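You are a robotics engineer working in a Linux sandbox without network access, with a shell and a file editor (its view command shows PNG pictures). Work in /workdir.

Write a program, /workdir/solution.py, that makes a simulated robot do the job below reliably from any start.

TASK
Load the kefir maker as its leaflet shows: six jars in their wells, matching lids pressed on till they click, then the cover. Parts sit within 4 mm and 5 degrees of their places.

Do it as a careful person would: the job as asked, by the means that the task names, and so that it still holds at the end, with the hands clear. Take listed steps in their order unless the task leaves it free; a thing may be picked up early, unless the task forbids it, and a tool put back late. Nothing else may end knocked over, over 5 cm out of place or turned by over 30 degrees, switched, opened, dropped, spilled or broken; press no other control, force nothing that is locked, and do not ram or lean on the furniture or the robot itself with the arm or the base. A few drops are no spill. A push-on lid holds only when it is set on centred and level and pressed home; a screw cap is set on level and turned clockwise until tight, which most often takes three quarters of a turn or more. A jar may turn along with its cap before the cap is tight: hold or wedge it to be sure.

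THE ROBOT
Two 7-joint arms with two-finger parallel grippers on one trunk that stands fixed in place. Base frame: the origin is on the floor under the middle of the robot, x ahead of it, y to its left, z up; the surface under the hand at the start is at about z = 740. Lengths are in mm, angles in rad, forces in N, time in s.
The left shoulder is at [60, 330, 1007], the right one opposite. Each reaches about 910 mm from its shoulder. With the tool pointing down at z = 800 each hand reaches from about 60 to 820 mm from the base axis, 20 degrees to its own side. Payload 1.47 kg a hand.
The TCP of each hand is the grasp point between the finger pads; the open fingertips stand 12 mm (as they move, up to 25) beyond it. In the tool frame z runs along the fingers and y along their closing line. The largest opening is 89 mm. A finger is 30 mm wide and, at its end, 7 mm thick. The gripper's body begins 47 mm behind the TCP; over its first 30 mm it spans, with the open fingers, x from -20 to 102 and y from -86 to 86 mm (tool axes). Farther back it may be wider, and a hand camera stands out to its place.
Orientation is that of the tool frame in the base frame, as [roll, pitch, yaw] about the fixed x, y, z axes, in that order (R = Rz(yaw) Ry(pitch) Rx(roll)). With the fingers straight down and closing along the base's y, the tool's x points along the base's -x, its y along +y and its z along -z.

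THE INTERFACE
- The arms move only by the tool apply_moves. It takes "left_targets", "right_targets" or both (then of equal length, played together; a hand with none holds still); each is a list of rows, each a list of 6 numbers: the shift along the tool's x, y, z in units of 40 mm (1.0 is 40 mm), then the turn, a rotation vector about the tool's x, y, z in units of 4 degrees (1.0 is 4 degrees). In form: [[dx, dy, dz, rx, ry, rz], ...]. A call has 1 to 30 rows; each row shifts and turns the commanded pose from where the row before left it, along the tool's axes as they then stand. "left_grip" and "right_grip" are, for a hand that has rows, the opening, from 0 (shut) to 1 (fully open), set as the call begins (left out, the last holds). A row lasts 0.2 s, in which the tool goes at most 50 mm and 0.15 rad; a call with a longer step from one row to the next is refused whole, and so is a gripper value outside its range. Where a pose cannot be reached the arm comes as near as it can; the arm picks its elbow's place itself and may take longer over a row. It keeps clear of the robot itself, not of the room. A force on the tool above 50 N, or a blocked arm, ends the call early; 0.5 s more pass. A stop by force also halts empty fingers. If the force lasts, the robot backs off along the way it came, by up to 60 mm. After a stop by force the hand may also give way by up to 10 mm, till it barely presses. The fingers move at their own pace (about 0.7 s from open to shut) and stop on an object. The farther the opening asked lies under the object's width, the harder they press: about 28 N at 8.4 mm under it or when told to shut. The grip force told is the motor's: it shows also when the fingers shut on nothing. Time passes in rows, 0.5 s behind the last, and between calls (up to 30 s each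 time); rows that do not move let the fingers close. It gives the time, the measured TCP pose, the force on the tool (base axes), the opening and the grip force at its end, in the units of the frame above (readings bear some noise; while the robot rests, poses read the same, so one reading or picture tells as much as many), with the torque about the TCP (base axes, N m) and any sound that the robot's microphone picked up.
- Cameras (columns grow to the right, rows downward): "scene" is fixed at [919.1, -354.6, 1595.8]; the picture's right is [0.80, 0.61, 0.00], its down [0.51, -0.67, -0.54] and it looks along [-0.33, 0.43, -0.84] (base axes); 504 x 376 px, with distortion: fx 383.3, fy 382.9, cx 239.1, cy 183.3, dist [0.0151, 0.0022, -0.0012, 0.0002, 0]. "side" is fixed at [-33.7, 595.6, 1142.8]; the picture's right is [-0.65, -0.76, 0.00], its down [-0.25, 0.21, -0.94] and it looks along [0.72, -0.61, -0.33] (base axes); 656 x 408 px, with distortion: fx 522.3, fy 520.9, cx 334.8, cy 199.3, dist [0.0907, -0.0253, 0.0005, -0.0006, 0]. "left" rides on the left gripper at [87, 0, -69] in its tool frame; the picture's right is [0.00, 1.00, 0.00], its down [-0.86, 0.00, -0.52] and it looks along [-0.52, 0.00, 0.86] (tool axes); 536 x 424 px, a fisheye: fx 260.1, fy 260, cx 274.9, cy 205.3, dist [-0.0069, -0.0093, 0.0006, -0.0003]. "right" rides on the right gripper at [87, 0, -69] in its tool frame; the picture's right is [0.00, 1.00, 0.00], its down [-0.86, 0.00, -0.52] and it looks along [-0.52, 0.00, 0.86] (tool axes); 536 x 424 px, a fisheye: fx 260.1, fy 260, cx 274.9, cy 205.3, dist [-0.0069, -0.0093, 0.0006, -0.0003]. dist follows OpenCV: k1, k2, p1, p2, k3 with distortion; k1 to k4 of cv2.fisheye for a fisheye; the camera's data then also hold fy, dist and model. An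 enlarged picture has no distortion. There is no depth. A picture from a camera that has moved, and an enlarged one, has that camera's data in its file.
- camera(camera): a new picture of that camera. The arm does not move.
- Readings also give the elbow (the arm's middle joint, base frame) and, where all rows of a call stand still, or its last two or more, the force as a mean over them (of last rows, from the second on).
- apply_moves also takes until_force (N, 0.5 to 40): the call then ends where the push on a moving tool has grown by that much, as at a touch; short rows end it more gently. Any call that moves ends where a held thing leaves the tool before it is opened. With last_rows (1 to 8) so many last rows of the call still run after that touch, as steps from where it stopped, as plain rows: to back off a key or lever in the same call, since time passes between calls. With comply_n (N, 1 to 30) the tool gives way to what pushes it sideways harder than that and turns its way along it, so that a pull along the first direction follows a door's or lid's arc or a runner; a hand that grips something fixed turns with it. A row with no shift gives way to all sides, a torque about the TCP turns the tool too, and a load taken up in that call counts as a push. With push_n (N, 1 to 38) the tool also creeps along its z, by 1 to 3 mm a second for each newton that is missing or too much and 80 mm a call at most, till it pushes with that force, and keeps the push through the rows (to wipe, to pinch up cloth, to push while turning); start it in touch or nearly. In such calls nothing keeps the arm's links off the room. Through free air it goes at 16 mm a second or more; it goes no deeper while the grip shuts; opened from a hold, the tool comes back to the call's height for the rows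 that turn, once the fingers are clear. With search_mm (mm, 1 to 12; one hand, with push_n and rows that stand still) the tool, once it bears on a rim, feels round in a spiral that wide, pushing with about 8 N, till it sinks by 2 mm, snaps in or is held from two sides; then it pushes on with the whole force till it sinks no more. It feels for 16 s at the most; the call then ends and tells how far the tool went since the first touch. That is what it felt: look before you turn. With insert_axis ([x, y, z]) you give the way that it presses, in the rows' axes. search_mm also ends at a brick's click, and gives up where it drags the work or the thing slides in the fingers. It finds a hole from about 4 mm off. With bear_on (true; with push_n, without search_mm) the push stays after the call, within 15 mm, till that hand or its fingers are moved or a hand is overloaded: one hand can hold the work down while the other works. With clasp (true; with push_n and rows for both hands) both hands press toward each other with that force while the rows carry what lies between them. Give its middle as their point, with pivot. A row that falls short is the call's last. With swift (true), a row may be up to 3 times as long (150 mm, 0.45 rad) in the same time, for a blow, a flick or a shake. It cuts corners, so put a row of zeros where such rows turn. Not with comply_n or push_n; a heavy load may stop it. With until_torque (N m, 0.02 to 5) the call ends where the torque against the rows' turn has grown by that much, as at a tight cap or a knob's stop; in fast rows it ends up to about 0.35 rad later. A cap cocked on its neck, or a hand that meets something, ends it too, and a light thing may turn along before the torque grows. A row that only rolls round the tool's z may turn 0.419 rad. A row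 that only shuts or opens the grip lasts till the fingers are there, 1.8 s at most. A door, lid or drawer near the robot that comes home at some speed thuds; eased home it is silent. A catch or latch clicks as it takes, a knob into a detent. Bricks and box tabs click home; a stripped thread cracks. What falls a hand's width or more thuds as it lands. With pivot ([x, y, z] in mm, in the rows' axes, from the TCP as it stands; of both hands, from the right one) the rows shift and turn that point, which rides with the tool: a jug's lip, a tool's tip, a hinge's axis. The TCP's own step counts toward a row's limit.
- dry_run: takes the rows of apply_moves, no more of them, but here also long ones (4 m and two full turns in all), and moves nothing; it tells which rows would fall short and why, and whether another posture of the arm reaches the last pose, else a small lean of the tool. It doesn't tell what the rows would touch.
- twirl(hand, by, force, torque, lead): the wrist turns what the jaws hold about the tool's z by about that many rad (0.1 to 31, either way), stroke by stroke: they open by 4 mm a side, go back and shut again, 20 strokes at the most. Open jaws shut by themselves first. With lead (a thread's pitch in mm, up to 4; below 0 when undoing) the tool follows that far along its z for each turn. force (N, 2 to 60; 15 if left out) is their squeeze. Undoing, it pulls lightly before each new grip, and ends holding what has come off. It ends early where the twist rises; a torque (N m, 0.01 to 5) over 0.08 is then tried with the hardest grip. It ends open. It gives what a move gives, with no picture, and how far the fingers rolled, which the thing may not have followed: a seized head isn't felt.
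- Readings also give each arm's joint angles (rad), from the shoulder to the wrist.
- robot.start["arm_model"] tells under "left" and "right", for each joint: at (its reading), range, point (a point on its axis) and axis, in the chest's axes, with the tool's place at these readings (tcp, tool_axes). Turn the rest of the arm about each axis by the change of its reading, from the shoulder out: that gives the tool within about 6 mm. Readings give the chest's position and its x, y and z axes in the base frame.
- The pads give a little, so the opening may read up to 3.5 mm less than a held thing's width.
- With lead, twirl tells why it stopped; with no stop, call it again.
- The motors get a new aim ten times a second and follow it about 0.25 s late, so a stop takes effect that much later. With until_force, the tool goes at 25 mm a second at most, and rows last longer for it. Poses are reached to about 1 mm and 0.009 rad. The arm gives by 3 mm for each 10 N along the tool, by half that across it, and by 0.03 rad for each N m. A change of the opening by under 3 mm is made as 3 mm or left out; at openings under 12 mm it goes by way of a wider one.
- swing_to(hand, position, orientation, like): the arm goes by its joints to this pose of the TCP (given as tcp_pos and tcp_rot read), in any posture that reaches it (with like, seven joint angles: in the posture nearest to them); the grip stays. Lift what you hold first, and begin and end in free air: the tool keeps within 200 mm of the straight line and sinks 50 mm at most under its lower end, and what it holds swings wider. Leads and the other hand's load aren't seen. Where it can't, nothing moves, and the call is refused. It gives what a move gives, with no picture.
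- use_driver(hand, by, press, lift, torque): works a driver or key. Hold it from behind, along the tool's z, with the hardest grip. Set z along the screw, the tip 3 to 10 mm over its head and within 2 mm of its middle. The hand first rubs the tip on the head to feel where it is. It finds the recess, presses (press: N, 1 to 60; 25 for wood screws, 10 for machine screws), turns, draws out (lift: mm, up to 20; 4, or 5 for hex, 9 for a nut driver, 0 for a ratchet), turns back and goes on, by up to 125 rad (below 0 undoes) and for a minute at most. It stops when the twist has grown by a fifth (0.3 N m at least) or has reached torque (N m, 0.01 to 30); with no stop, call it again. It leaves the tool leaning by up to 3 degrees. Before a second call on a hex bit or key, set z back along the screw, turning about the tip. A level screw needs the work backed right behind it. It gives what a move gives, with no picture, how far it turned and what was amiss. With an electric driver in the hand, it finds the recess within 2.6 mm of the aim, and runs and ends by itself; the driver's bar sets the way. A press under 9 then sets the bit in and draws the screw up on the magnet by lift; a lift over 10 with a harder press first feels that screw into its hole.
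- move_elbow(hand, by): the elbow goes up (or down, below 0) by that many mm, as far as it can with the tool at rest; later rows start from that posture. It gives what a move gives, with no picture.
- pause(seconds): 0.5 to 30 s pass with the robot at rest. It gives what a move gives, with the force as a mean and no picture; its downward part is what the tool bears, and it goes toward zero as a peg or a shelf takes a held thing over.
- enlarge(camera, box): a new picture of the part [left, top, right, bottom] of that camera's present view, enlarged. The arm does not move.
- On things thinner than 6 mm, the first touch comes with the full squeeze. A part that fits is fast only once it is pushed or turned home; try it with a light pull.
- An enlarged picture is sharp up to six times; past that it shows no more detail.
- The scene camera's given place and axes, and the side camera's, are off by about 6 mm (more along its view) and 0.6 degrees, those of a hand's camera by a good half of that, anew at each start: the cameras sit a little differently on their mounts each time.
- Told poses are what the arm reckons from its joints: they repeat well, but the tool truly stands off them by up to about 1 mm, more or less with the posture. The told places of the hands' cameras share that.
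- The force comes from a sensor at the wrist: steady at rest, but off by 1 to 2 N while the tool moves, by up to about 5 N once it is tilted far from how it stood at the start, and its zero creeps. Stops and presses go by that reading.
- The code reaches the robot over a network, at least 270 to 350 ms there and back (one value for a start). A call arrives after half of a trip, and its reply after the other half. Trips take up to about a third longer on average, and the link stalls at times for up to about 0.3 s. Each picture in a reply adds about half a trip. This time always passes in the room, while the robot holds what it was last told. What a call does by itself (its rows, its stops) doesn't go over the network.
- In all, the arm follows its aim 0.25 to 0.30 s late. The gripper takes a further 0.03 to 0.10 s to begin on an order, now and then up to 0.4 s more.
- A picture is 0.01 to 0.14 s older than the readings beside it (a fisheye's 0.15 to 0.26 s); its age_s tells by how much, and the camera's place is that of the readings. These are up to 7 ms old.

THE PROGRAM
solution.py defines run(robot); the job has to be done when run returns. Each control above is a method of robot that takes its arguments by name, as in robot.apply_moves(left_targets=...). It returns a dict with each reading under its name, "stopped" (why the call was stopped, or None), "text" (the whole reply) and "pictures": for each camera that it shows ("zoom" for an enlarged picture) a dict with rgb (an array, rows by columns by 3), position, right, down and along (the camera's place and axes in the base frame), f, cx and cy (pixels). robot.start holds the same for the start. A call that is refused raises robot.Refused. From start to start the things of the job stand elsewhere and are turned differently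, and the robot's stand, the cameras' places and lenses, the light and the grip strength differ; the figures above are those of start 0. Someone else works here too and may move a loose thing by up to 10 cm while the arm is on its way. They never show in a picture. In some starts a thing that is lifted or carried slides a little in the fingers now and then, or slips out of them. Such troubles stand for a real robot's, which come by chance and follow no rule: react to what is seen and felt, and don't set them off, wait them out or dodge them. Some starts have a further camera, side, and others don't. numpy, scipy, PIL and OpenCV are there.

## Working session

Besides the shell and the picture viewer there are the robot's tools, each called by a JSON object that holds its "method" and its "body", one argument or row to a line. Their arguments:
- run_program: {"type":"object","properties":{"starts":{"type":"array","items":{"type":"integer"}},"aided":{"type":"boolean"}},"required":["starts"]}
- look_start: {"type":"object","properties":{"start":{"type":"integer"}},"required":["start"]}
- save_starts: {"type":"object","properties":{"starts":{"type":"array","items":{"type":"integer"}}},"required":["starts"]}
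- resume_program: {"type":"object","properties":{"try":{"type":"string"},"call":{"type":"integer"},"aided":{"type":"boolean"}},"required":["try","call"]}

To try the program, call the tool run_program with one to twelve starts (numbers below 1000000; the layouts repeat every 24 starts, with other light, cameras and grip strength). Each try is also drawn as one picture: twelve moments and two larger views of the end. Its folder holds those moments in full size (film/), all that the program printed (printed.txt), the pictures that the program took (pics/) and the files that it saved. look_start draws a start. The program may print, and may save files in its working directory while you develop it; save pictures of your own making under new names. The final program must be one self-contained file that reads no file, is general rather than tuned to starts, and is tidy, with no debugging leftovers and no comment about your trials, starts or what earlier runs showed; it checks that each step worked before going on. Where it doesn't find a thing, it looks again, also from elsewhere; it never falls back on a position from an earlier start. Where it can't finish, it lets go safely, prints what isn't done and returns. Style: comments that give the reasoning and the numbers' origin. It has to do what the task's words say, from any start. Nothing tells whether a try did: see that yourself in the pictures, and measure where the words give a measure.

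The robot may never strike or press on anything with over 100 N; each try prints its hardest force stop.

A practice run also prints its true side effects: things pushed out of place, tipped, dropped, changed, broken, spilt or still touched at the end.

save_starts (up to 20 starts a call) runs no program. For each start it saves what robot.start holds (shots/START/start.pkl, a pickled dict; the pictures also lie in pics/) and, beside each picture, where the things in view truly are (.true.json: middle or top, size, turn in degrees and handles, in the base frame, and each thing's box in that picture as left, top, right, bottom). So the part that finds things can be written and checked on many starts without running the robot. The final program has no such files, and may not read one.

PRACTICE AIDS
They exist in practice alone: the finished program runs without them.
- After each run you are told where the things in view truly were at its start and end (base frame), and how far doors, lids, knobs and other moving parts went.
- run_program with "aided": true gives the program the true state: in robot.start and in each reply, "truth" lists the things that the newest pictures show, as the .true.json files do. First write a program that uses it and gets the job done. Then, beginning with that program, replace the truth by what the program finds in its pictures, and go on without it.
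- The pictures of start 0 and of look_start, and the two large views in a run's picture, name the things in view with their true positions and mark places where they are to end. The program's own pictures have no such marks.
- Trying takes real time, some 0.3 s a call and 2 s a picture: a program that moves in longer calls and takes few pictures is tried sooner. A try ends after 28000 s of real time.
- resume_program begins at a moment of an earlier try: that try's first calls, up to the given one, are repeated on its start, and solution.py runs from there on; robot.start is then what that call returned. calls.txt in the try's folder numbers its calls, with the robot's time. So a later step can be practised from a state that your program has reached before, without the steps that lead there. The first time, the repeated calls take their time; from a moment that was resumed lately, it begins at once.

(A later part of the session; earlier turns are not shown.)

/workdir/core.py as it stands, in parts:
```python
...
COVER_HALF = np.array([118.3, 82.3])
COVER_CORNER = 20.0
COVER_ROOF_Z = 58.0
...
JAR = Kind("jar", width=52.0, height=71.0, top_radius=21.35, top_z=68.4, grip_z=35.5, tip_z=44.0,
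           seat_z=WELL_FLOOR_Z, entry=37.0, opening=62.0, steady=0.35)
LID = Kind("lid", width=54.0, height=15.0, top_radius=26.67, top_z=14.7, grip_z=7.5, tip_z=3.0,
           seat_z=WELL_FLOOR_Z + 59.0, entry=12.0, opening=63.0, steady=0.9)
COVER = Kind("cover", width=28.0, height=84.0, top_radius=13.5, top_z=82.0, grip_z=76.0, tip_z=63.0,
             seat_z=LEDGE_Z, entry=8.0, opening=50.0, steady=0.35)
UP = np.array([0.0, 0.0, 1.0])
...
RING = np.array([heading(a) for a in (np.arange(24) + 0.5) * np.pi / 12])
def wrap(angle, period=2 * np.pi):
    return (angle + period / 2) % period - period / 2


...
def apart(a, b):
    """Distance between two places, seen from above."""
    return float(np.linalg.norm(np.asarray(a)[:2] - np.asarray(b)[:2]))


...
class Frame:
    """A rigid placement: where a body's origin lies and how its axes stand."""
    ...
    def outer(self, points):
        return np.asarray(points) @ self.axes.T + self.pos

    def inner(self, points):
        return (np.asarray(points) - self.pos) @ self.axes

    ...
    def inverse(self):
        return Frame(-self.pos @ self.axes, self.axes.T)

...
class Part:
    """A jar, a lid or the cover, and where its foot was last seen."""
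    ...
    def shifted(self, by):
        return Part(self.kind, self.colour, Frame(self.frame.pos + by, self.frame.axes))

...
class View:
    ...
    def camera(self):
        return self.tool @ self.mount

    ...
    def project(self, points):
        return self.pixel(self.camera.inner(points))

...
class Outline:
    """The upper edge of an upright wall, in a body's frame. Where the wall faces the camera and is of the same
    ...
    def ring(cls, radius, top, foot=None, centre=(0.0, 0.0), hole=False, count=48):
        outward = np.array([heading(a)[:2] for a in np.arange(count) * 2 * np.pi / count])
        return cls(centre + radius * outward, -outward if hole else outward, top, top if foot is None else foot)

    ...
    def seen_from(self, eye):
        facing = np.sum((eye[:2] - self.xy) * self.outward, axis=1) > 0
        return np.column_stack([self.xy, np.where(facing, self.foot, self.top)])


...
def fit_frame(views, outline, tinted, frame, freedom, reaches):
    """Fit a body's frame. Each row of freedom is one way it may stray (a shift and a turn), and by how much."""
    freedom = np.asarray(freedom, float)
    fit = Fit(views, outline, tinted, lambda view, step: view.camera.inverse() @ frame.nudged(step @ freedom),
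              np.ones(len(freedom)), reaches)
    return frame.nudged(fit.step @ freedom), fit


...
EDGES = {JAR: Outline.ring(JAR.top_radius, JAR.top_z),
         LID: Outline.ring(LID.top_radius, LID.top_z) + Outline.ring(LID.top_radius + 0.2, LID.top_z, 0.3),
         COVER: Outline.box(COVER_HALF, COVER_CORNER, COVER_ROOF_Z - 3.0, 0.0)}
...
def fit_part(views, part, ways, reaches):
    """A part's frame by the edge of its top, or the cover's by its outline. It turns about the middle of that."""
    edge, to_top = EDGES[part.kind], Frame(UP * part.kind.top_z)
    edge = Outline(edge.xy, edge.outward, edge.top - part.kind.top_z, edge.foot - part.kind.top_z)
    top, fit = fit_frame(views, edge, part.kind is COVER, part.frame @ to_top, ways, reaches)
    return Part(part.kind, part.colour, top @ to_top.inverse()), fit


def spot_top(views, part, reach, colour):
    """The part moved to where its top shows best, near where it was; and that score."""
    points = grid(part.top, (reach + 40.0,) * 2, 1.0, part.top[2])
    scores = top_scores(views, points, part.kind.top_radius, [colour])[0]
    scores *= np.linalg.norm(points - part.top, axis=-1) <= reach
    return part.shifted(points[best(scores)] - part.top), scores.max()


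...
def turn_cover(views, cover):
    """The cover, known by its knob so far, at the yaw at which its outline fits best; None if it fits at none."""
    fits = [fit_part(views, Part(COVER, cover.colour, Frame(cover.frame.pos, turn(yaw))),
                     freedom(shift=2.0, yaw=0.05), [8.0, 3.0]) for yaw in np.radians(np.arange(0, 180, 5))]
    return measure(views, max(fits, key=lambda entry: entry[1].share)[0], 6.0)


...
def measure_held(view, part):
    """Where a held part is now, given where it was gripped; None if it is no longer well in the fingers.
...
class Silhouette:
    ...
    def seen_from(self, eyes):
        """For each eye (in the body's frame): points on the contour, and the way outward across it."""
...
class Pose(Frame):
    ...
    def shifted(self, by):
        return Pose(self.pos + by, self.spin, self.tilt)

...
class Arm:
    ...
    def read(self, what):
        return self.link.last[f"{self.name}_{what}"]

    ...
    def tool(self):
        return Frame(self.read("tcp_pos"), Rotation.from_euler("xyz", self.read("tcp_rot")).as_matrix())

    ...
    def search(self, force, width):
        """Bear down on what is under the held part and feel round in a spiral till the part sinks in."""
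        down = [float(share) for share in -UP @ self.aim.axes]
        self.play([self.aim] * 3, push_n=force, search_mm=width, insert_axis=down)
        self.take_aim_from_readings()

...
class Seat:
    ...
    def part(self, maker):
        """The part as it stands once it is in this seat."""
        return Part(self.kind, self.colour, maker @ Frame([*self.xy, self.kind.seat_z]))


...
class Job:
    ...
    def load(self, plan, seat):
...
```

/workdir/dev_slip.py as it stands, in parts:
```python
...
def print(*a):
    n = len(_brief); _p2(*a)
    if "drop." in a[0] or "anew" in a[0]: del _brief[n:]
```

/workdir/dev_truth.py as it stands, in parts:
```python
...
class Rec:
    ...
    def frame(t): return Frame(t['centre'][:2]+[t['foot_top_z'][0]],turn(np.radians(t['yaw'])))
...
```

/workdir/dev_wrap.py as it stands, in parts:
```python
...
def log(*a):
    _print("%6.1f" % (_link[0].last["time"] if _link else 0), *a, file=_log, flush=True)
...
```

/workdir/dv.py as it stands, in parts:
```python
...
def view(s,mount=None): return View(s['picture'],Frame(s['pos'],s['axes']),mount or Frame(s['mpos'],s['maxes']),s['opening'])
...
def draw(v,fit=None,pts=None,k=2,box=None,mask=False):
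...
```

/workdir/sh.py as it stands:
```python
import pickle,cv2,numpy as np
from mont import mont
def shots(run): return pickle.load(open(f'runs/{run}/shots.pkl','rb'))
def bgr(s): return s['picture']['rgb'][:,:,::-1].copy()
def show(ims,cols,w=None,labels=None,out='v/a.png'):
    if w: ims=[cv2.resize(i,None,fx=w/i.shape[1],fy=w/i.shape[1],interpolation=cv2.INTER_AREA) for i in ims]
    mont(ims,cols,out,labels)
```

View /workdir/v/a.png

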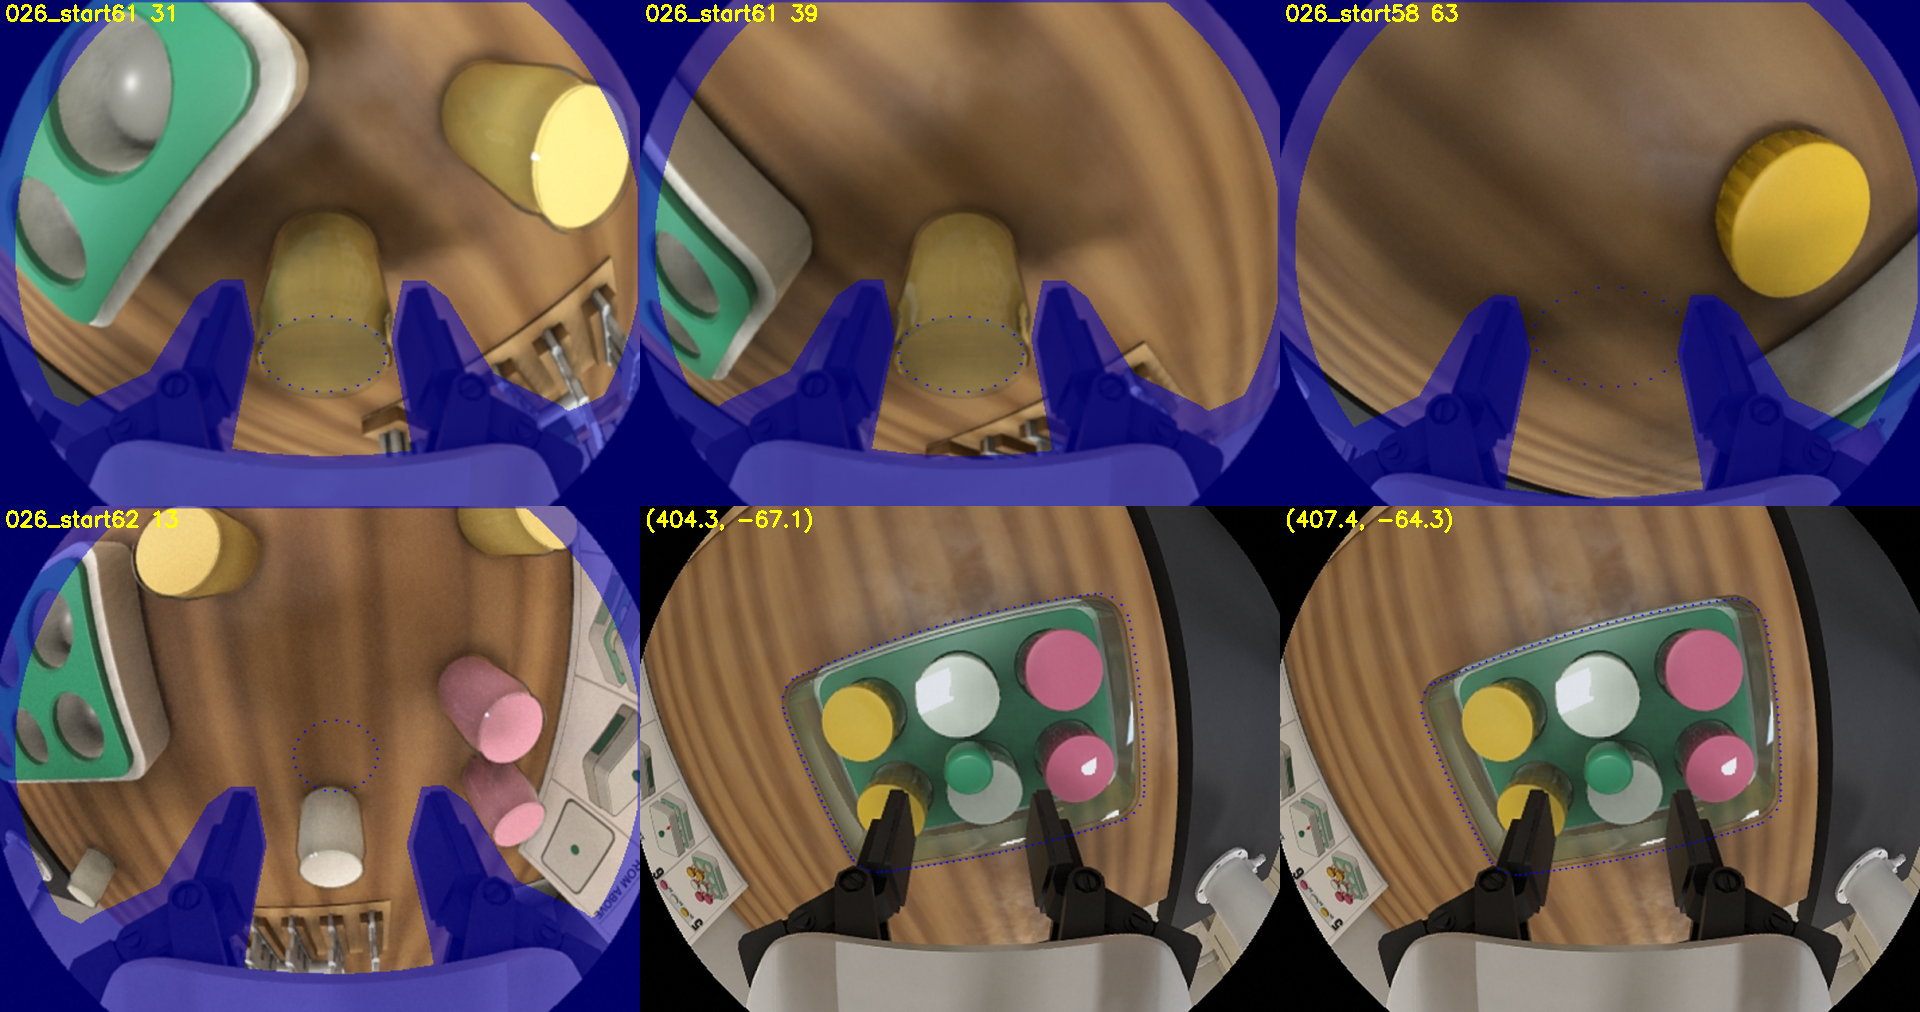

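```bash
cd /workdir; for r in runs/026_*; do grep -A3 "sight \[cover" $r/log.txt | grep -E "sight|insert" | sed 's/  */ /g' | cut -c1-110 | tr '\n' '|'; grep "measure \[cover" $r/log.txt | tail -1 | sed 's/.*=>//'; done
cat > e16.py <<'E'
from dv import *
import glob,re
def job(run):
    S=shots(run); out=[]; last=None
    for line in open('runs/%s/log.txt'%run):
        m=re.search(r'shot (\d+) (\w+)',line)
        if m: last=(int(m[1]),m[2]); continue
        m=re.search(r'measure \[(\w+) (jar|lid)\[([^\]]*)\], ([\d.]+)\] => (\w+)',line)
        if m and last:
            p=Part(JAR if m[2]=='jar' else LID,m[1],Frame([float(x) for x in m[3].split()]))
            v=view(S[last[0]]); sc=spot_top([v],p,float(m[4]),'any')[1]
            # same view, a place 30 mm aside = absent
            out.append((run,last[0],last[1],m[1],m[2],float(m[4]),float(sc),m[5]!='None'))
    return out
if __name__=='__main__':
    from multiprocessing import Pool
    with Pool(2) as P: R=sum(P.map(job,[d[5:] for d in sorted(glob.glob('runs/026*')+glob.glob('runs/019*')+glob.glob('runs/025*'))]),[])
    pickle.dump(R,open('/tmp/sc.pkl','wb'))
    for key in sorted({r[2:3]+r[4:6] for r in R}):
        sc=np.array([r[6] for r in R if r[2:3]+r[4:6]==key]); print(key,len(sc),np.sort(sc)[:16].round(2))
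E
time python3 e16.py
```

```text
 557.4 sight [cover[537.8 -25.3 845.5]] => cover[535.8 -24.2 787.2]| 562.5 insert P[533.3 -23.5 878.8]/-32/10| 564.7 inserted [ 0.2 -0.2 0. ]| cover[535.2 -24.1 787.2]
 584.9 sight [cover[540.8 -21.8 845.6]] => cover[540. -21.7 787.1]| 588.9 insert P[538.6 -21.3 877.9]/-30/10| 591.0 inserted [ 0.9 -0.9 0. ]| cover[540.4 -21.7 787.1]
 686.9 sight [cover[508.2 -54.7 846.4]] => cover[506.4 -55.2 787.3]| 690.6 insert P[503.9 -55.7 877.2]/-18/10| 692.6 inserted [1.8 0.1 0. ]| cover[507.3 -55.7 787.3]
 589.5 sight [cover[495.4 37.8 839.6] lean 1.0] => cover[502.3 35.2 787.2]| 593.5 insert P[508.6 32.7 882.8]/-52/10| 595.7 inserted [-2.9 1.1 -4.8]| cover[503.5  35.2 787.2]
 564.0 sight [cover[587.7 -59.8 844.8]] => cover[590.5 -59.7 787.1]| 567.8 insert P[589.9 -59.5 878.8]/-14/20| 569.9 inserted [-1. 0.3 -0.9]| cover[591.9 -59.8 787.1]
 723.3 sight [cover[529. -58.9 845.7]] => cover[528.3 -59.5 787.2]| 727.4 insert P[526.8 -59.3 877.6]/-18/10| 729.4 inserted [ 1.5 0.2 -0.3]| cover[526.1 -59.1 787.2]
 644.2 sight [cover[403.4 -69.1 843.4] lean 0.9] => cover[404.3 -67.1 787.2]| 648.1 insert P[406. -64. 880.6]/-108/10| 650.3 inserted [ 1.6 -0.7 -4.6]| cover[406.  -67.  787.2]
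 639.8 sight [cover[535.3 5.8 843.8]] => cover[537.5 5.5 787.2]| 643.7 insert P[538.1 4.9 878.8]/-33/10| 645.8 inserted [-0.7 0.1 -0.4]| cover[537.8   4.7 787.2]
 579.4 sight [cover[ 454.3 -116.6 847.8] lean 0.7] => cover[ 455. -115.1 787.2]| 583.1 insert P[ 453.2 -115.2 878.1]/43/10| 585.2 inserted [ 1. -0.9 -0.3]| cover[ 456.1 -114.6  787.2]
 577.4 sight [cover[ 438.2 -111.7 843.8] lean 0.6] => cover[ 439.8 -114.9 787.1]| 581.3 insert P[ 439.7 -116.7 878.2]/-66/10| 583.4 inserted [0.6 0.9 0. ]| cover[ 439.6 -116.2  787.1]
 633.2 sight [cover[ 551.7 -109.4 846.5]] => cover[ 550.3 -110.2 787.2]| 637.4 insert P[ 548.6 -110.2 876.8]/-23/10| 639.5 inserted [1.3 0.8 0. ]| cover[ 552.  -109.6  787.2]
 615.2 sight [cover[531.8 -11.5 842.1]] => cover[529.9 -12.9 787.1]| 619.0 insert P[527.1 -13.4 879.5]/-60/10| 621.0 inserted [1.3 0.2 0.1]| cover[528.8 -12.9 787.1]
('pick', 'jar', 5.0) 224 [0.06 0.07 0.14 0.39 0.4  0.44 0.44 0.5  0.51 0.53 0.54 0.55 0.55 0.56 0.57 0.57]
('pick', 'jar', 12.0) 230 [0.03 0.11 0.15 0.45 0.45 0.45 0.46 0.74 0.74 0.75 0.76 0.77 0.78 0.79 0.79 0.79]
('pick', 'lid', 5.0) 192 [0.05 0.77 0.83 0.83 0.84 0.86 0.88 0.88 0.88 0.89 0.9  0.9  0.91 0.92 0.92 0.92]
('pick', 'lid', 12.0) 214 [0.53 0.54 0.57 0.59 0.6  0.61 0.62 0.64 0.68 0.79 0.81 0.87 0.91 0.92 0.92 0.93]
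('place', 'jar', 4.0) 181 [1. 1. 1. 1. 1. 1. 1. 1. 1. 1. 1. 1. 1. 1. 1. 1.]
('place', 'jar', 6.0) 190 [0.83 0.85 0.85 0.85 0.85 0.85 0.85 0.86 0.86 0.86 0.87 0.87 0.87 0.88 0.88 0.88]
('place', 'lid', 6.0) 181 [0.88 0.9  0.91 0.92 0.92 0.92 0.92 0.92 0.93 0.93 0.94 0.94 0.94 0.94 0.95 0.95]
real	0m11.346s
user	0m19.227s
sys	0m2.077s
```

```bash
cd /workdir; cat > e17.py <<'E'
from dv import *
import re
def cover_case(run):
    S=shots(run); L=open('runs/%s/log.txt'%run).read().split('\n'); out=[]
    for i,l in enumerate(L):
        if 'measure_held [cover' in l:
            n=int(re.search(r'shot (\d+)',L[i-1])[1]); s=S[n]; v=view(s)
            # the pick
            k=max(j for j in range(n) if S[j]['tag']=='pick'); vp=view(S[k])
            m=re.findall(r'cover\[([^\]]*)\]',l); pos=[float(x) for x in m[0].split()]
            mp=[x for x in L[:i] if 'measure [cover' in x][-1]; p0=[float(x) for x in re.findall(r'cover\[([^\]]*)\]',mp)[1].split()]
            c=turn_cover([vp],Part(COVER,'green',Frame(p0)))
            held=vp.tool.inverse()@c.frame; f=v.tool@held
            out.append((n,v,Part(COVER,'green',Frame(pos,f.axes))))
    return out
if __name__=='__main__':
    ims=[];lab=[]
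    for run in ('026_start59','026_start62','026_start56'):
        for n,v,p in cover_case(run):
            q=measure_held(v,p); print(run,p.frame.pos,q.frame.pos,np.degrees([p.frame.yaw,q.frame.yaw,q.frame.lean]))
            for r in (p,q):
                pts=np.vstack([r.frame.outer(EDGES[COVER].seen_from(r.frame.inner(v.camera.pos))),r.frame.outer(RING*13.5+UP*82)])
                ims.append(draw(v,pts=pts,k=1.5)); lab.append(run)
    show([ims[i] for i in (0,2,4,1,3,5)],3,w=640)
E
python3 e17.py
```

```text
026_start59 [498.1  38.2 844.9] [497.35  38.59 845.5 ] [-6.27 -5.79  0.71]
026_start62 [404.9 -68.1 847.6] [403.51 -69.07 843.39] [-3.08 -2.93  0.92]
026_start56 [537.2 -25.2 845.1] [537.8  -25.28 845.48] [87.33 87.46  0.3 ]
```

View /workdir/v/a.png

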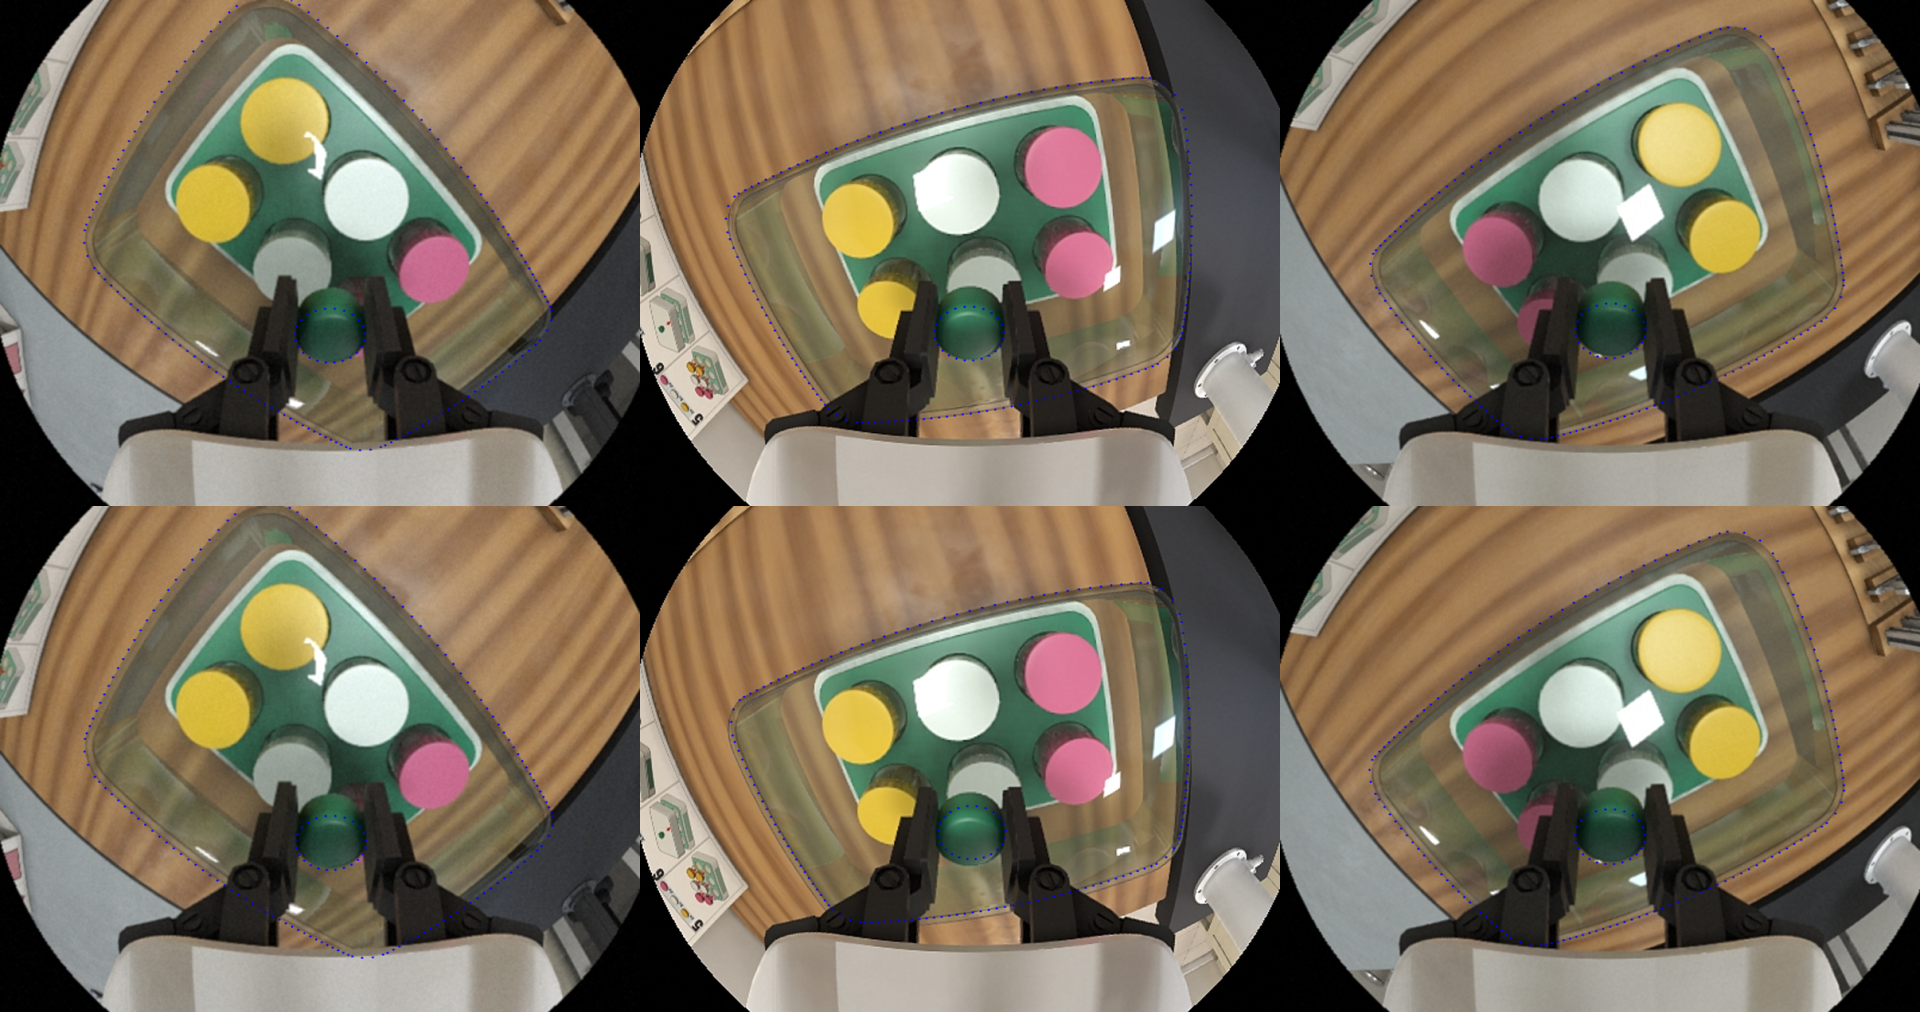

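```bash
cd /workdir; cat > e18.py <<'E'
from e17 import *
import glob
def job(run):
    o=[]
    try: C=cover_case(run)
    except Exception as e: return []
    L=open('runs/%s/log.txt'%run).read()
    ins=re.findall(r'sight \[cover\[([^\]]*)\][^\n]*\n(?:[^\n]*\n){1,4}?[^\n]*inserted \[([^\]]*)\]',L)
    for n,v,p in C:
        tr=[t for t in shots(run)[n]['truth'] or [] if 'cover' in t['name']]
        o.append((run,n,v,p,ins[-1] if ins else None,tr))
    return o
if __name__=='__main__':
    from multiprocessing import Pool
    with Pool(2) as P: R=sum(P.map(job,[d[5:] for d in sorted(glob.glob('runs/01[5-9]*')+glob.glob('runs/02*'))]),[])
    pickle.dump(R,open('/tmp/cov.pkl','wb')); print(len(R))
E
time python3 e18.py; cat > e19.py <<'E'
from dv import *
R=pickle.load(open('/tmp/cov.pkl','rb'))
for run,n,v,p,ins,tr in R:
    closing = v.tool.axes[:, 1]
    ways = [[*way, 0.0, 0.0, 0.0] for way in (closing, 0.3 * np.cross(closing, UP), 2.0 * UP)]
    ways += [[0.0, 0.0, 0.0, *axis] for axis in (0.012 * closing, 0.03 * UP)]
    fits=[fit_part([v],p.shifted(UP*r),ways,[6,3,1.5]) for r in np.arange(-12,9.1,3)]
    true=None
    if ins: true=float(ins[0].split()[2])-p.frame.pos[2]-float(ins[1].split()[2])
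    print(run[:3],run[9:],'true %s'%(None if true is None else round(true,1)),tr[0]['centre'][2]-42-p.frame.pos[2] if tr else '',' '.join('%.0f:%.2f'%(q.frame.pos[2]-p.frame.pos[2],f.share) for q,f in fits))
E
python3 e19.py | cut -c1-150
```

```text
36
019 44 true -58.7  -7:0.66 -6:0.69 -6:0.70 -3:0.83 -0:0.76 0:0.81 0:0.84 6:0.55
019 45 true -59.7  -9:0.48 -7:0.72 -6:0.76 -4:0.79 0:0.89 1:0.91 1:0.91 4:0.61
019 46 true -58.8  -9:0.48 -7:0.76 -7:0.72 -1:0.76 0:0.84 0:0.83 0:0.84 4:0.58
019 47 true -59.1  -6:0.56 -6:0.63 -6:0.72 -2:0.66 0:0.74 -0:0.94 0:0.94 3:0.32
019 48 true -55.0  -10:0.82 -10:0.80 -9:0.80 -1:0.84 -0:0.93 -0:0.93 -0:0.93 11:0.57
019 49 true -57.7  -7:0.80 -7:0.80 -7:0.80 -0:0.91 -0:0.91 -0:0.90 -0:0.92 8:0.42
019 50 true -59.4  -10:0.47 -6:0.73 -6:0.80 -1:0.81 0:0.92 0:0.92 8:0.59 10:0.56
019 51 true -54.0  -8:0.49 -6:0.69 -4:0.79 -4:0.77 -1:0.90 4:0.72 4:0.71 8:0.63
019 52 true -59.3  -9:0.84 -8:0.75 -8:0.76 -0:0.97 0:0.95 0:0.95 0:0.97 15:0.54
019 53 true -57.1  -7:0.90 -7:0.93 -7:0.91 -1:0.93 -1:0.86 -0:0.92 -0:0.93 4:0.54
019 54 true -57.5  -8:0.59 -7:0.58 -6:0.77 -1:0.97 -0:1.00 0:1.00 0:1.00 0:1.00
019 55 true -55.8  -11:0.79 -8:0.79 -7:0.77 -3:0.71 -1:0.67 -0:0.68 2:0.26 4:0.30
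023 26 true 0.1 0.0 -9:0.59 -8:0.75 -7:0.63 -3:0.62 -0:0.86 0:0.88 0:0.87 3:0.69
023 28 true 0.4 0.6000000000000227 -7:0.76 -7:0.79 -6:0.77 0:0.98 0:0.98 0:0.98 0:0.98 14:0.59
024 27 true 0.4 0.0 -5:0.52 -6:0.42 -4:0.46 -3:0.48 0:0.89 1:0.89 3:0.66 6:0.44
024 30 true 0.4 0.5 -8:0.87 -7:0.79 -6:0.76 -4:0.86 -0:0.98 0:1.00 0:0.99 0:1.00
024 31 true 0.2 0.0 -8:0.90 -8:0.88 -8:0.88 -1:0.66 -0:0.77 0:0.76 1:0.74 6:0.64
024 32 true 0.4 -0.10000000000002274 -9:0.77 -9:0.73 -8:0.62 -2:0.76 -1:0.87 -1:0.88 -0:0.84 8:0.41
025 25 true 0.3 0.10000000000002274 -8:0.73 -7:0.88 -7:0.77 -0:0.91 -0:0.90 0:0.91 0:0.89 0:0.82
025 29 true 0.2 -0.20000000000004547 -7:0.90 -7:0.92 -7:0.92 -1:0.81 -0:0.95 -0:0.96 0:0.96 3:0.62
025 33 true 0.0 0.2999999999999545 -7:0.65 -7:0.60 -6:0.81 -2:0.87 -0:0.92 0:0.89 0:0.89 0:0.91
025 34 true 0.4 -0.39999999999997726 -7:0.84 -7:0.82 -6:0.87 -1:0.83 0:0.95 0:0.95 9:0.72 9:0.71
025 37 true 0.1 -0.10000000000002274 -7:0.86 -7:0.87 -7:0.89 -0:0.85 -0:0.89 -0:0.90 -0:0.91 4:0.59
025 38 true -0.6 -0.2999999999999545 -11:0.70 -7:0.78 -7:0.84 -2:0.83 -1:0.85 -1:0.87 -1:0.87 5:0.55
026 56 true 0.4  -7:0.85 -5:0.80 -5:0.80 -3:0.77 0:0.92 0:0.92 1:0.94 5:0.66
026 57 true 0.5  -7:0.78 -7:0.77 -6:0.76 0:0.86 0:0.87 1:0.86 1:0.87 5:0.64
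026 58 true 0.4  -7:0.81 -6:0.89 -6:0.89 -3:0.81 0:0.86 0:0.92 1:0.92 6:0.59
026 59 true -0.5  -6:0.86 -6:0.82 -4:0.90 -4:0.90 0:0.91 0:0.89 1:0.87 1:0.87
026 60 true 0.5  -7:0.89 -7:0.91 -7:0.89 -0:0.95 -0:0.95 -0:0.93 -0:0.93 4:0.64
026 61 true 0.3  -8:0.59 -8:0.55 -6:0.75 -1:0.70 -0:0.83 0:0.86 0:0.89 4:0.52
026 62 true 0.4  -10:0.68 -7:0.56 -6:0.56 -4:0.74 -0:0.91 0:0.91 0:0.92 4:0.61
026 63 true 0.2  -7:0.93 -7:0.88 -4:0.85 -1:0.94 -0:0.95 0:0.95 4:0.65 7:0.62
026 64 true 0.1  -7:0.68 -7:0.71 -5:0.67 -2:0.90 -1:0.82 -0:0.90 -0:0.91 4:0.47
026 65 true 0.0  -11:0.53 -8:0.73 -6:0.67 -1:0.88 -0:0.91 -0:0.94 0:0.93 7:0.46
026 66 true 0.3  -6:0.91 -6:0.91 -6:0.91 -0:0.85 0:0.85 0:0.92 1:0.95 10:0.55
026 67 true -2.1  -9:0.43 -8:0.52 -3:0.51 -2:0.87 -2:0.87 -2:0.86 2:0.59 5:0.54
real	0m4.455s
user	0m4.668s
sys	0m2.699s
```

```bash
cd /workdir; cat > e19.py <<'E'
from dv import *
R=pickle.load(open('/tmp/cov.pkl','rb'))
def fp(v,part,ways,reaches,tinted,edge):
    to_top=Frame(UP*part.kind.top_z); edge=Outline(edge.xy,edge.outward,edge.top-82,edge.foot-82)
    top,fit=fit_frame([v],edge,tinted,part.frame@to_top,ways,reaches); return Part(COVER,'g',top@to_top.inverse()),fit
for run,n,v,p,ins,tr in R:
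    p=Part(COVER,'green',p.frame); closing = v.tool.axes[:, 1]
    ways = [[*way, 0.0, 0.0, 0.0] for way in (closing, 0.3 * np.cross(closing, UP), 2.0 * UP)]
    ways += [[0.0, 0.0, 0.0, *axis] for axis in (0.012 * closing, 0.03 * UP)]
    s=''
    for tinted,reaches in ((True,[6,3,1.5]),(True,[3,1.5]),(False,[3,1.5])):
        fits=[fp(v,p.shifted(UP*r),ways,reaches,tinted,EDGES[COVER]) for r in np.arange(-12,9.1,3)]
        dz=np.array([q.frame.pos[2]-p.frame.pos[2] for q,f in fits]); sh=np.array([f.share for q,f in fits])
        near=abs(dz)<2.5
        g=lambda m: sh[m].max() if m.any() else 0
        i=np.argmax(sh-.02*abs(dz)); q=fits[i][0]
        s+=' | ok %.2f low %.2f high %.2f -> %4.1f %3.1f'%(g(near),g(dz<=-2.5),g(dz>=2.5),dz[i],apart(q.frame.pos,p.frame.pos))
    print(run[:3],run[9:],s)
E
python3 e19.py | cut -c1-150
```

```text
019 44  | ok 0.82 low 0.81 high 0.59 -> -0.1 1.8 | ok 0.81 low 0.81 high 0.56 ->  0.0 1.8 | ok 0.83 low 0.81 high 0.56 ->  0.0 1.8
019 45  | ok 0.92 low 0.92 high 0.00 ->  0.5 0.4 | ok 0.92 low 0.92 high 0.35 ->  0.5 0.4 | ok 0.91 low 0.87 high 0.59 ->  0.6 0.5
019 46  | ok 0.86 low 0.74 high 0.00 -> -0.0 0.5 | ok 0.86 low 0.74 high 0.58 ->  0.1 0.5 | ok 0.85 low 0.72 high 0.57 ->  0.1 0.5
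019 47  | ok 0.94 low 0.82 high 0.00 -> -0.0 0.5 | ok 0.94 low 0.82 high 0.34 -> -0.0 0.5 | ok 0.94 low 0.90 high 0.40 -> -0.0 0.5
019 48  | ok 0.76 low 0.75 high 0.66 -> -1.8 1.3 | ok 0.76 low 0.75 high 0.48 -> -1.8 1.3 | ok 0.93 low 0.73 high 0.57 -> -0.5 0.7
019 49  | ok 0.72 low 0.66 high 0.00 -> -0.3 0.2 | ok 0.74 low 0.65 high 0.36 -> -0.7 0.4 | ok 0.92 low 0.80 high 0.43 -> -0.2 0.2
019 50  | ok 0.88 low 0.75 high 0.54 ->  0.3 0.4 | ok 0.88 low 0.75 high 0.35 ->  0.3 0.4 | ok 0.92 low 0.80 high 0.49 ->  0.3 0.4
019 51  | ok 0.81 low 0.77 high 0.58 ->  0.2 0.4 | ok 0.80 low 0.77 high 0.37 ->  0.2 0.4 | ok 0.89 low 0.78 high 0.64 ->  0.2 0.5
019 52  | ok 0.89 low 0.77 high 0.00 ->  0.1 0.5 | ok 0.89 low 0.77 high 0.64 ->  0.1 0.5 | ok 0.96 low 0.85 high 0.73 ->  0.2 0.6
019 53  | ok 0.95 low 0.79 high 0.56 -> -0.3 0.5 | ok 0.95 low 0.79 high 0.37 -> -0.4 0.5 | ok 0.95 low 0.92 high 0.39 -> -0.4 0.5
019 54  | ok 1.00 low 0.73 high 0.00 -> -0.0 0.3 | ok 1.00 low 0.77 high 0.43 -> -0.0 0.3 | ok 1.00 low 0.87 high 0.19 -> -0.0 0.3
019 55  | ok 0.58 low 0.69 high 0.29 -> -3.7 5.2 | ok 0.45 low 0.67 high 0.21 -> -7.2 3.8 | ok 0.59 low 0.82 high 0.21 -> -8.3 3.1
023 26  | ok 0.92 low 0.77 high 0.00 -> -0.2 0.4 | ok 0.91 low 0.80 high 0.61 -> -0.1 0.4 | ok 0.88 low 0.78 high 0.67 ->  0.0 0.5
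023 28  | ok 0.92 low 0.75 high 0.00 -> -0.0 0.1 | ok 0.93 low 0.82 high 0.47 -> -0.0 0.1 | ok 0.98 low 0.88 high 0.75 ->  0.2 0.1
024 27  | ok 0.59 low 0.80 high 0.61 -> -5.4 1.1 | ok 0.32 low 0.54 high 0.39 -> -5.4 0.5 | ok 0.68 low 0.67 high 0.43 ->  0.4 0.7
024 30  | ok 1.00 low 0.65 high 0.00 ->  0.0 0.2 | ok 1.00 low 0.78 high 0.42 ->  0.0 0.2 | ok 1.00 low 0.82 high 0.19 ->  0.0 0.2
024 31  | ok 0.66 low 0.77 high 0.00 -> -3.3 4.2 | ok 0.48 low 0.79 high 0.22 -> -3.2 4.2 | ok 0.58 low 0.90 high 0.26 -> -8.2 2.3
024 32  | ok 0.91 low 0.89 high 0.57 -> -0.0 0.5 | ok 0.91 low 0.89 high 0.25 -> -0.0 0.5 | ok 0.83 low 0.86 high 0.40 -> -0.0 0.5
025 25  | ok 0.82 low 0.82 high 0.00 -> -0.1 0.7 | ok 0.83 low 0.81 high 0.44 -> -0.2 0.8 | ok 0.91 low 0.90 high 0.48 ->  0.0 0.8
025 29  | ok 0.95 low 0.79 high 0.00 ->  0.0 0.4 | ok 0.95 low 0.79 high 0.37 -> -0.1 0.4 | ok 0.95 low 0.89 high 0.37 -> -0.1 0.4
025 33  | ok 0.95 low 0.86 high 0.00 -> -0.0 0.2 | ok 0.95 low 0.85 high 0.34 -> -0.1 0.2 | ok 0.93 low 0.80 high 0.57 -> -0.1 0.3
025 34  | ok 0.95 low 0.82 high 0.49 ->  0.2 0.2 | ok 0.95 low 0.82 high 0.39 ->  0.2 0.2 | ok 0.94 low 0.88 high 0.61 ->  0.2 0.2
025 37  | ok 0.91 low 0.75 high 0.57 -> -0.3 0.3 | ok 0.91 low 0.75 high 0.33 -> -0.1 0.3 | ok 0.93 low 0.89 high 0.59 -> -0.1 0.3
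025 38  | ok 0.81 low 0.85 high 0.47 -> -1.6 1.2 | ok 0.78 low 0.81 high 0.41 -> -1.1 0.6 | ok 0.88 low 0.73 high 0.50 -> -0.9 0.4
026 56  | ok 0.92 low 0.82 high 0.00 ->  0.4 0.6 | ok 0.93 low 0.82 high 0.60 ->  0.4 0.6 | ok 0.92 low 0.85 high 0.65 ->  0.5 0.7
026 57  | ok 0.82 low 0.74 high 0.00 ->  0.5 0.3 | ok 0.83 low 0.73 high 0.59 ->  0.5 0.3 | ok 0.87 low 0.77 high 0.61 ->  0.6 0.3
026 58  | ok 0.94 low 0.79 high 0.00 ->  0.4 0.4 | ok 0.94 low 0.78 high 0.57 ->  0.4 0.4 | ok 0.92 low 0.84 high 0.58 ->  0.5 0.4
026 59  | ok 0.88 low 0.86 high 0.00 ->  0.6 0.8 | ok 0.88 low 0.86 high 0.37 ->  0.5 0.8 | ok 0.91 low 0.91 high 0.40 ->  0.2 0.7
026 60  | ok 0.95 low 0.80 high 0.00 -> -0.3 0.5 | ok 0.95 low 0.79 high 0.38 -> -0.3 0.5 | ok 0.96 low 0.89 high 0.64 -> -0.3 0.5
026 61  | ok 0.94 low 0.78 high 0.00 -> -0.0 0.3 | ok 0.93 low 0.78 high 0.32 -> -0.0 0.3 | ok 0.89 low 0.89 high 0.56 ->  0.1 0.3
026 62  | ok 0.80 low 0.86 high 0.00 -> -0.4 0.7 | ok 0.79 low 0.86 high 0.42 ->  0.1 0.1 | ok 0.92 low 0.82 high 0.52 ->  0.1 0.3
026 63  | ok 0.96 low 0.84 high 0.54 ->  0.1 0.2 | ok 0.96 low 0.74 high 0.41 -> -0.1 0.2 | ok 0.95 low 0.93 high 0.63 -> -0.0 0.2
026 64  | ok 0.85 low 0.80 high 0.00 -> -0.1 0.7 | ok 0.85 low 0.81 high 0.38 -> -0.3 0.6 | ok 0.92 low 0.77 high 0.43 -> -0.3 0.7
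026 65  | ok 0.76 low 0.80 high 0.43 ->  0.0 0.7 | ok 0.78 low 0.79 high 0.38 -> -0.2 0.6 | ok 0.93 low 0.74 high 0.47 -> -0.1 0.5
026 66  | ok 0.95 low 0.78 high 0.00 ->  0.3 0.6 | ok 0.95 low 0.80 high 0.59 ->  0.3 0.6 | ok 0.95 low 0.89 high 0.62 ->  0.4 0.6
026 67  | ok 0.84 low 0.78 high 0.53 -> -2.1 1.6 | ok 0.84 low 0.47 high 0.54 -> -2.1 1.6 | ok 0.87 low 0.68 high 0.57 -> -2.3 1.7
```

```bash
cd /workdir; cat > e20.py <<'E'
from dv import *
R=pickle.load(open('/tmp/cov.pkl','rb'))
ims=[]
for run,n,v,p,ins,tr in R[::3]:
    p=Part(COVER,'green',p.frame); o=Outline.ring(14.0,82.0,70.0)
    pts=p.frame.outer(o.seen_from(p.frame.inner(v.camera.pos)))
    v.lens=dict(v.lens); v.lens['rgb']=np.uint8(255*(v.lens['rgb']/255.)**.6)
    ims.append(draw(v,pts=pts,k=3,box=(v.project(p.top),52),mask=True))
show(ims,6)
def fp(v,part,ways,reaches,tinted,edge):
    to_top=Frame(UP*part.kind.top_z); edge=Outline(edge.xy,edge.outward,edge.top-82,edge.foot-82)
    top,fit=fit_frame([v],edge,tinted,part.frame@to_top,ways,reaches); return Part(COVER,'g',top@to_top.inverse()),fit
for r in (13.5,14.0):
  for top in (81,82,83,84):
    for foot in (66,68,70,72):
        o=Outline.ring(r,top,foot); s=[]
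        for run,n,v,p,ins,tr in R:
            q,f=fp(v,Part(COVER,'green',p.frame),[[0,0,1.0,0,0,0]],[1.5,1.0],True,o); s.append((f.share,q.frame.pos[2]-p.frame.pos[2]))
        s=np.array(s); print(r,top,foot,np.percentile(s[:,0],[10,50]),np.percentile(s[:,1],[10,50,90]))
E
python3 e20.py
```

```text
13.5 81 66 [0.63 0.89] [-0.65 -0.08  0.73]
13.5 81 68 [0.53 0.66] [-0.83 -0.42  0.29]
13.5 81 70 [0.43 0.51] [-0.52 -0.11  0.4 ]
13.5 81 72 [0.5  0.56] [-0.56 -0.02  0.6 ]
13.5 82 66 [0.6  0.89] [-1.32 -0.65  0.03]
13.5 82 68 [0.6  0.84] [-1.61 -1.11 -0.19]
13.5 82 70 [0.47 0.52] [-1.45 -1.13 -0.42]
13.5 82 72 [0.49 0.54] [-1.28 -0.91 -0.17]
13.5 83 66 [0.48 0.84] [-1.94 -1.35 -0.68]
13.5 83 68 [0.61 0.88] [-2.36 -1.81 -0.92]
13.5 83 70 [0.49 0.56] [-2.44 -2.05 -1.16]
13.5 83 72 [0.48 0.52] [-2.13 -1.73 -1.07]
13.5 84 66 [0.33 0.59] [-2.45 -1.87 -0.08]
13.5 84 68 [0.47 0.87] [-3.01 -2.4  -1.57]
13.5 84 70 [0.47 0.75] [-3.42 -2.86 -1.89]
13.5 84 72 [0.23 0.5 ] [-2.89 -2.42 -0.81]
14.0 81 66 [0.5  0.89] [-1.35 -0.1   0.43]
14.0 81 68 [0.56 0.93] [-1.41 -0.71  0.09]
14.0 81 70 [0.5  0.59] [-1.38 -0.91 -0.09]
14.0 81 72 [0.44 0.52] [-1.26 -0.54 -0.01]
14.0 82 66 [0.41 0.63] [-1.75 -0.88 -0.37]
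14.0 82 68 [0.45 0.91] [-2.   -1.32 -0.46]
14.0 82 70 [0.55 0.7 ] [-2.16 -1.67 -0.67]
14.0 82 72 [0.47 0.52] [-2.   -1.48 -0.77]
14.0 83 66 [0.26 0.5 ] [-2.24 -1.64  0.02]
14.0 83 68 [0.38 0.86] [-2.6  -1.89 -1.12]
14.0 83 70 [0.48 0.91] [-2.93 -2.42 -1.24]
14.0 83 72 [0.47 0.53] [-2.91 -2.4  -1.45]
14.0 84 66 [0.23 0.48] [-2.32  0.32  0.89]
14.0 84 68 [0.28 0.48] [-2.41 -1.15 -0.18]
14.0 84 70 [0.27 0.88] [-3.67 -3.09 -0.39]
14.0 84 72 [0.05 0.48] [-3.55 -1.77  0.14]
```

View /workdir/v/a.png

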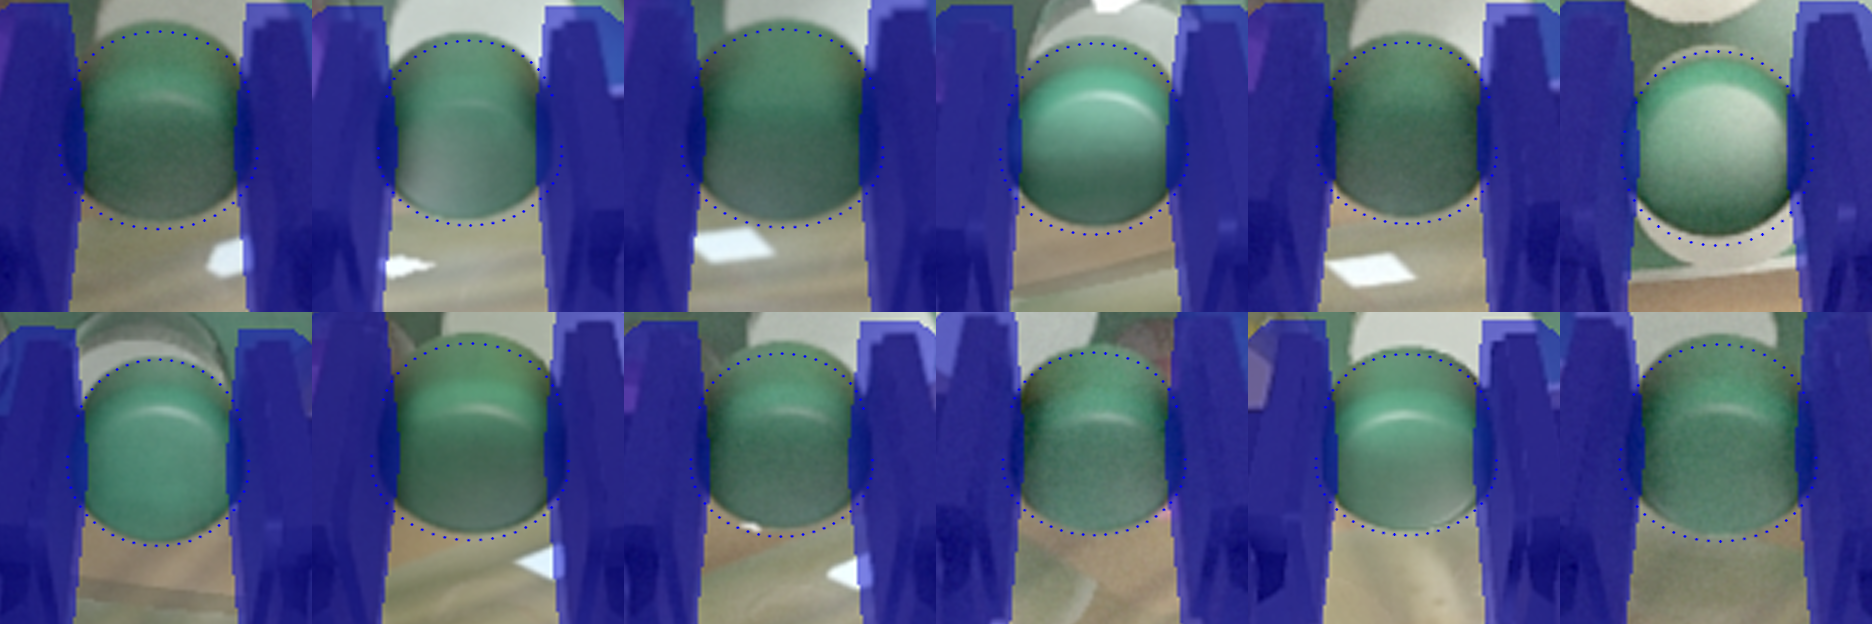

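```bash
cd /workdir; cat > e21.py <<'E'
from dv import *
import core
R=pickle.load(open('/tmp/cov.pkl','rb'))
box=Outline.box(COVER_HALF, COVER_CORNER, COVER_ROOF_Z - 3.0, 0.0)
for name,e in (('box',box),('48',box+Outline.ring(13.5,81.,66.)),('96',box+Outline.ring(13.5,81.,66.,count=96))):
    core.EDGES[COVER]=e
    for slide in (0,4,8):
        o=[]
        for run,n,v,p,ins,tr in R:
            p=Part(COVER,'green',p.frame); q=measure_held(v,p.shifted(UP*slide))
            o.append((q.frame.pos[2]-p.frame.pos[2],apart(q.frame.pos,p.frame.pos),np.degrees(q.frame.lean),np.degrees(abs(wrap(q.frame.yaw-p.frame.yaw)))) if q else (99,99,99,99))
        o=np.array(o); print(name,slide,'dz',np.sort(o[:,0])[[0,1,2,3,18,-1]],'xy',np.sort(o[:,1])[[18,-4,-3,-2,-1]],'lean',np.sort(o[:,2])[[18,-2,-1]],'yaw',np.sort(o[:,3])[[18,-2,-1]], R[np.argmax(o[:,1])][0])
E
python3 e21.py
```

```text
box 0 dz [-5.38 -4.21 -3.72 -3.27 -0.02  0.6 ] xy [0.52 1.7  1.81 4.25 5.16] lean [0.24 1.53 2.05] yaw [0.16 1.87 3.08] 019_start55
box 4 dz [-5.33 -5.27 -4.31 -3.99  0.03  1.02] xy [0.52 1.67 1.78 4.22 5.08] lean [0.25 1.53 2.03] yaw [0.16 1.92 3.08] 019_start55
box 8 dz [-5.31 -5.3  -4.26 -3.83  0.02  7.  ] xy [0.52 1.81 4.23 5.13 6.19] lean [0.27 1.52 2.04] yaw [0.17 1.87 3.09] 019_start48
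48 0 dz [-7.04 -1.89 -0.74 -0.53  0.17  2.21] xy [0.47 1.16 1.57 3.1  7.53] lean [0.23 1.38 3.79] yaw [0.16 1.92 3.06] 019_start55
48 4 dz [-3.64 -3.38 -2.17 -0.78  0.22  1.21] xy [0.48 1.17 1.58 4.2  5.27] lean [0.26 1.51 1.98] yaw [0.16 1.88 3.07] 019_start55
48 8 dz [-2.08 -0.65 -0.56 -0.42  0.33  2.1 ] xy [0.5  1.16 1.59 5.71 7.49] lean [0.26 2.54 3.75] yaw [0.16 1.89 3.06] 019_start55
96 0 dz [-0.8  -0.61 -0.51 -0.46  0.27  5.07] xy [0.48 1.23 1.43 6.46 8.91] lean [0.32 2.8  4.33] yaw [0.17 1.53 3.05] 019_start55
96 4 dz [-0.78 -0.58 -0.5  -0.44  0.38  5.18] xy [0.5  0.88 1.21 6.45 8.95] lean [0.3  2.81 4.38] yaw [0.16 1.53 3.07] 019_start55
96 8 dz [-0.82 -0.62 -0.48 -0.44  0.33  5.34] xy [0.51 0.89 1.26 6.3  9.02] lean [0.31 2.71 4.45] yaw [0.16 1.52 3.07] 019_start55
```

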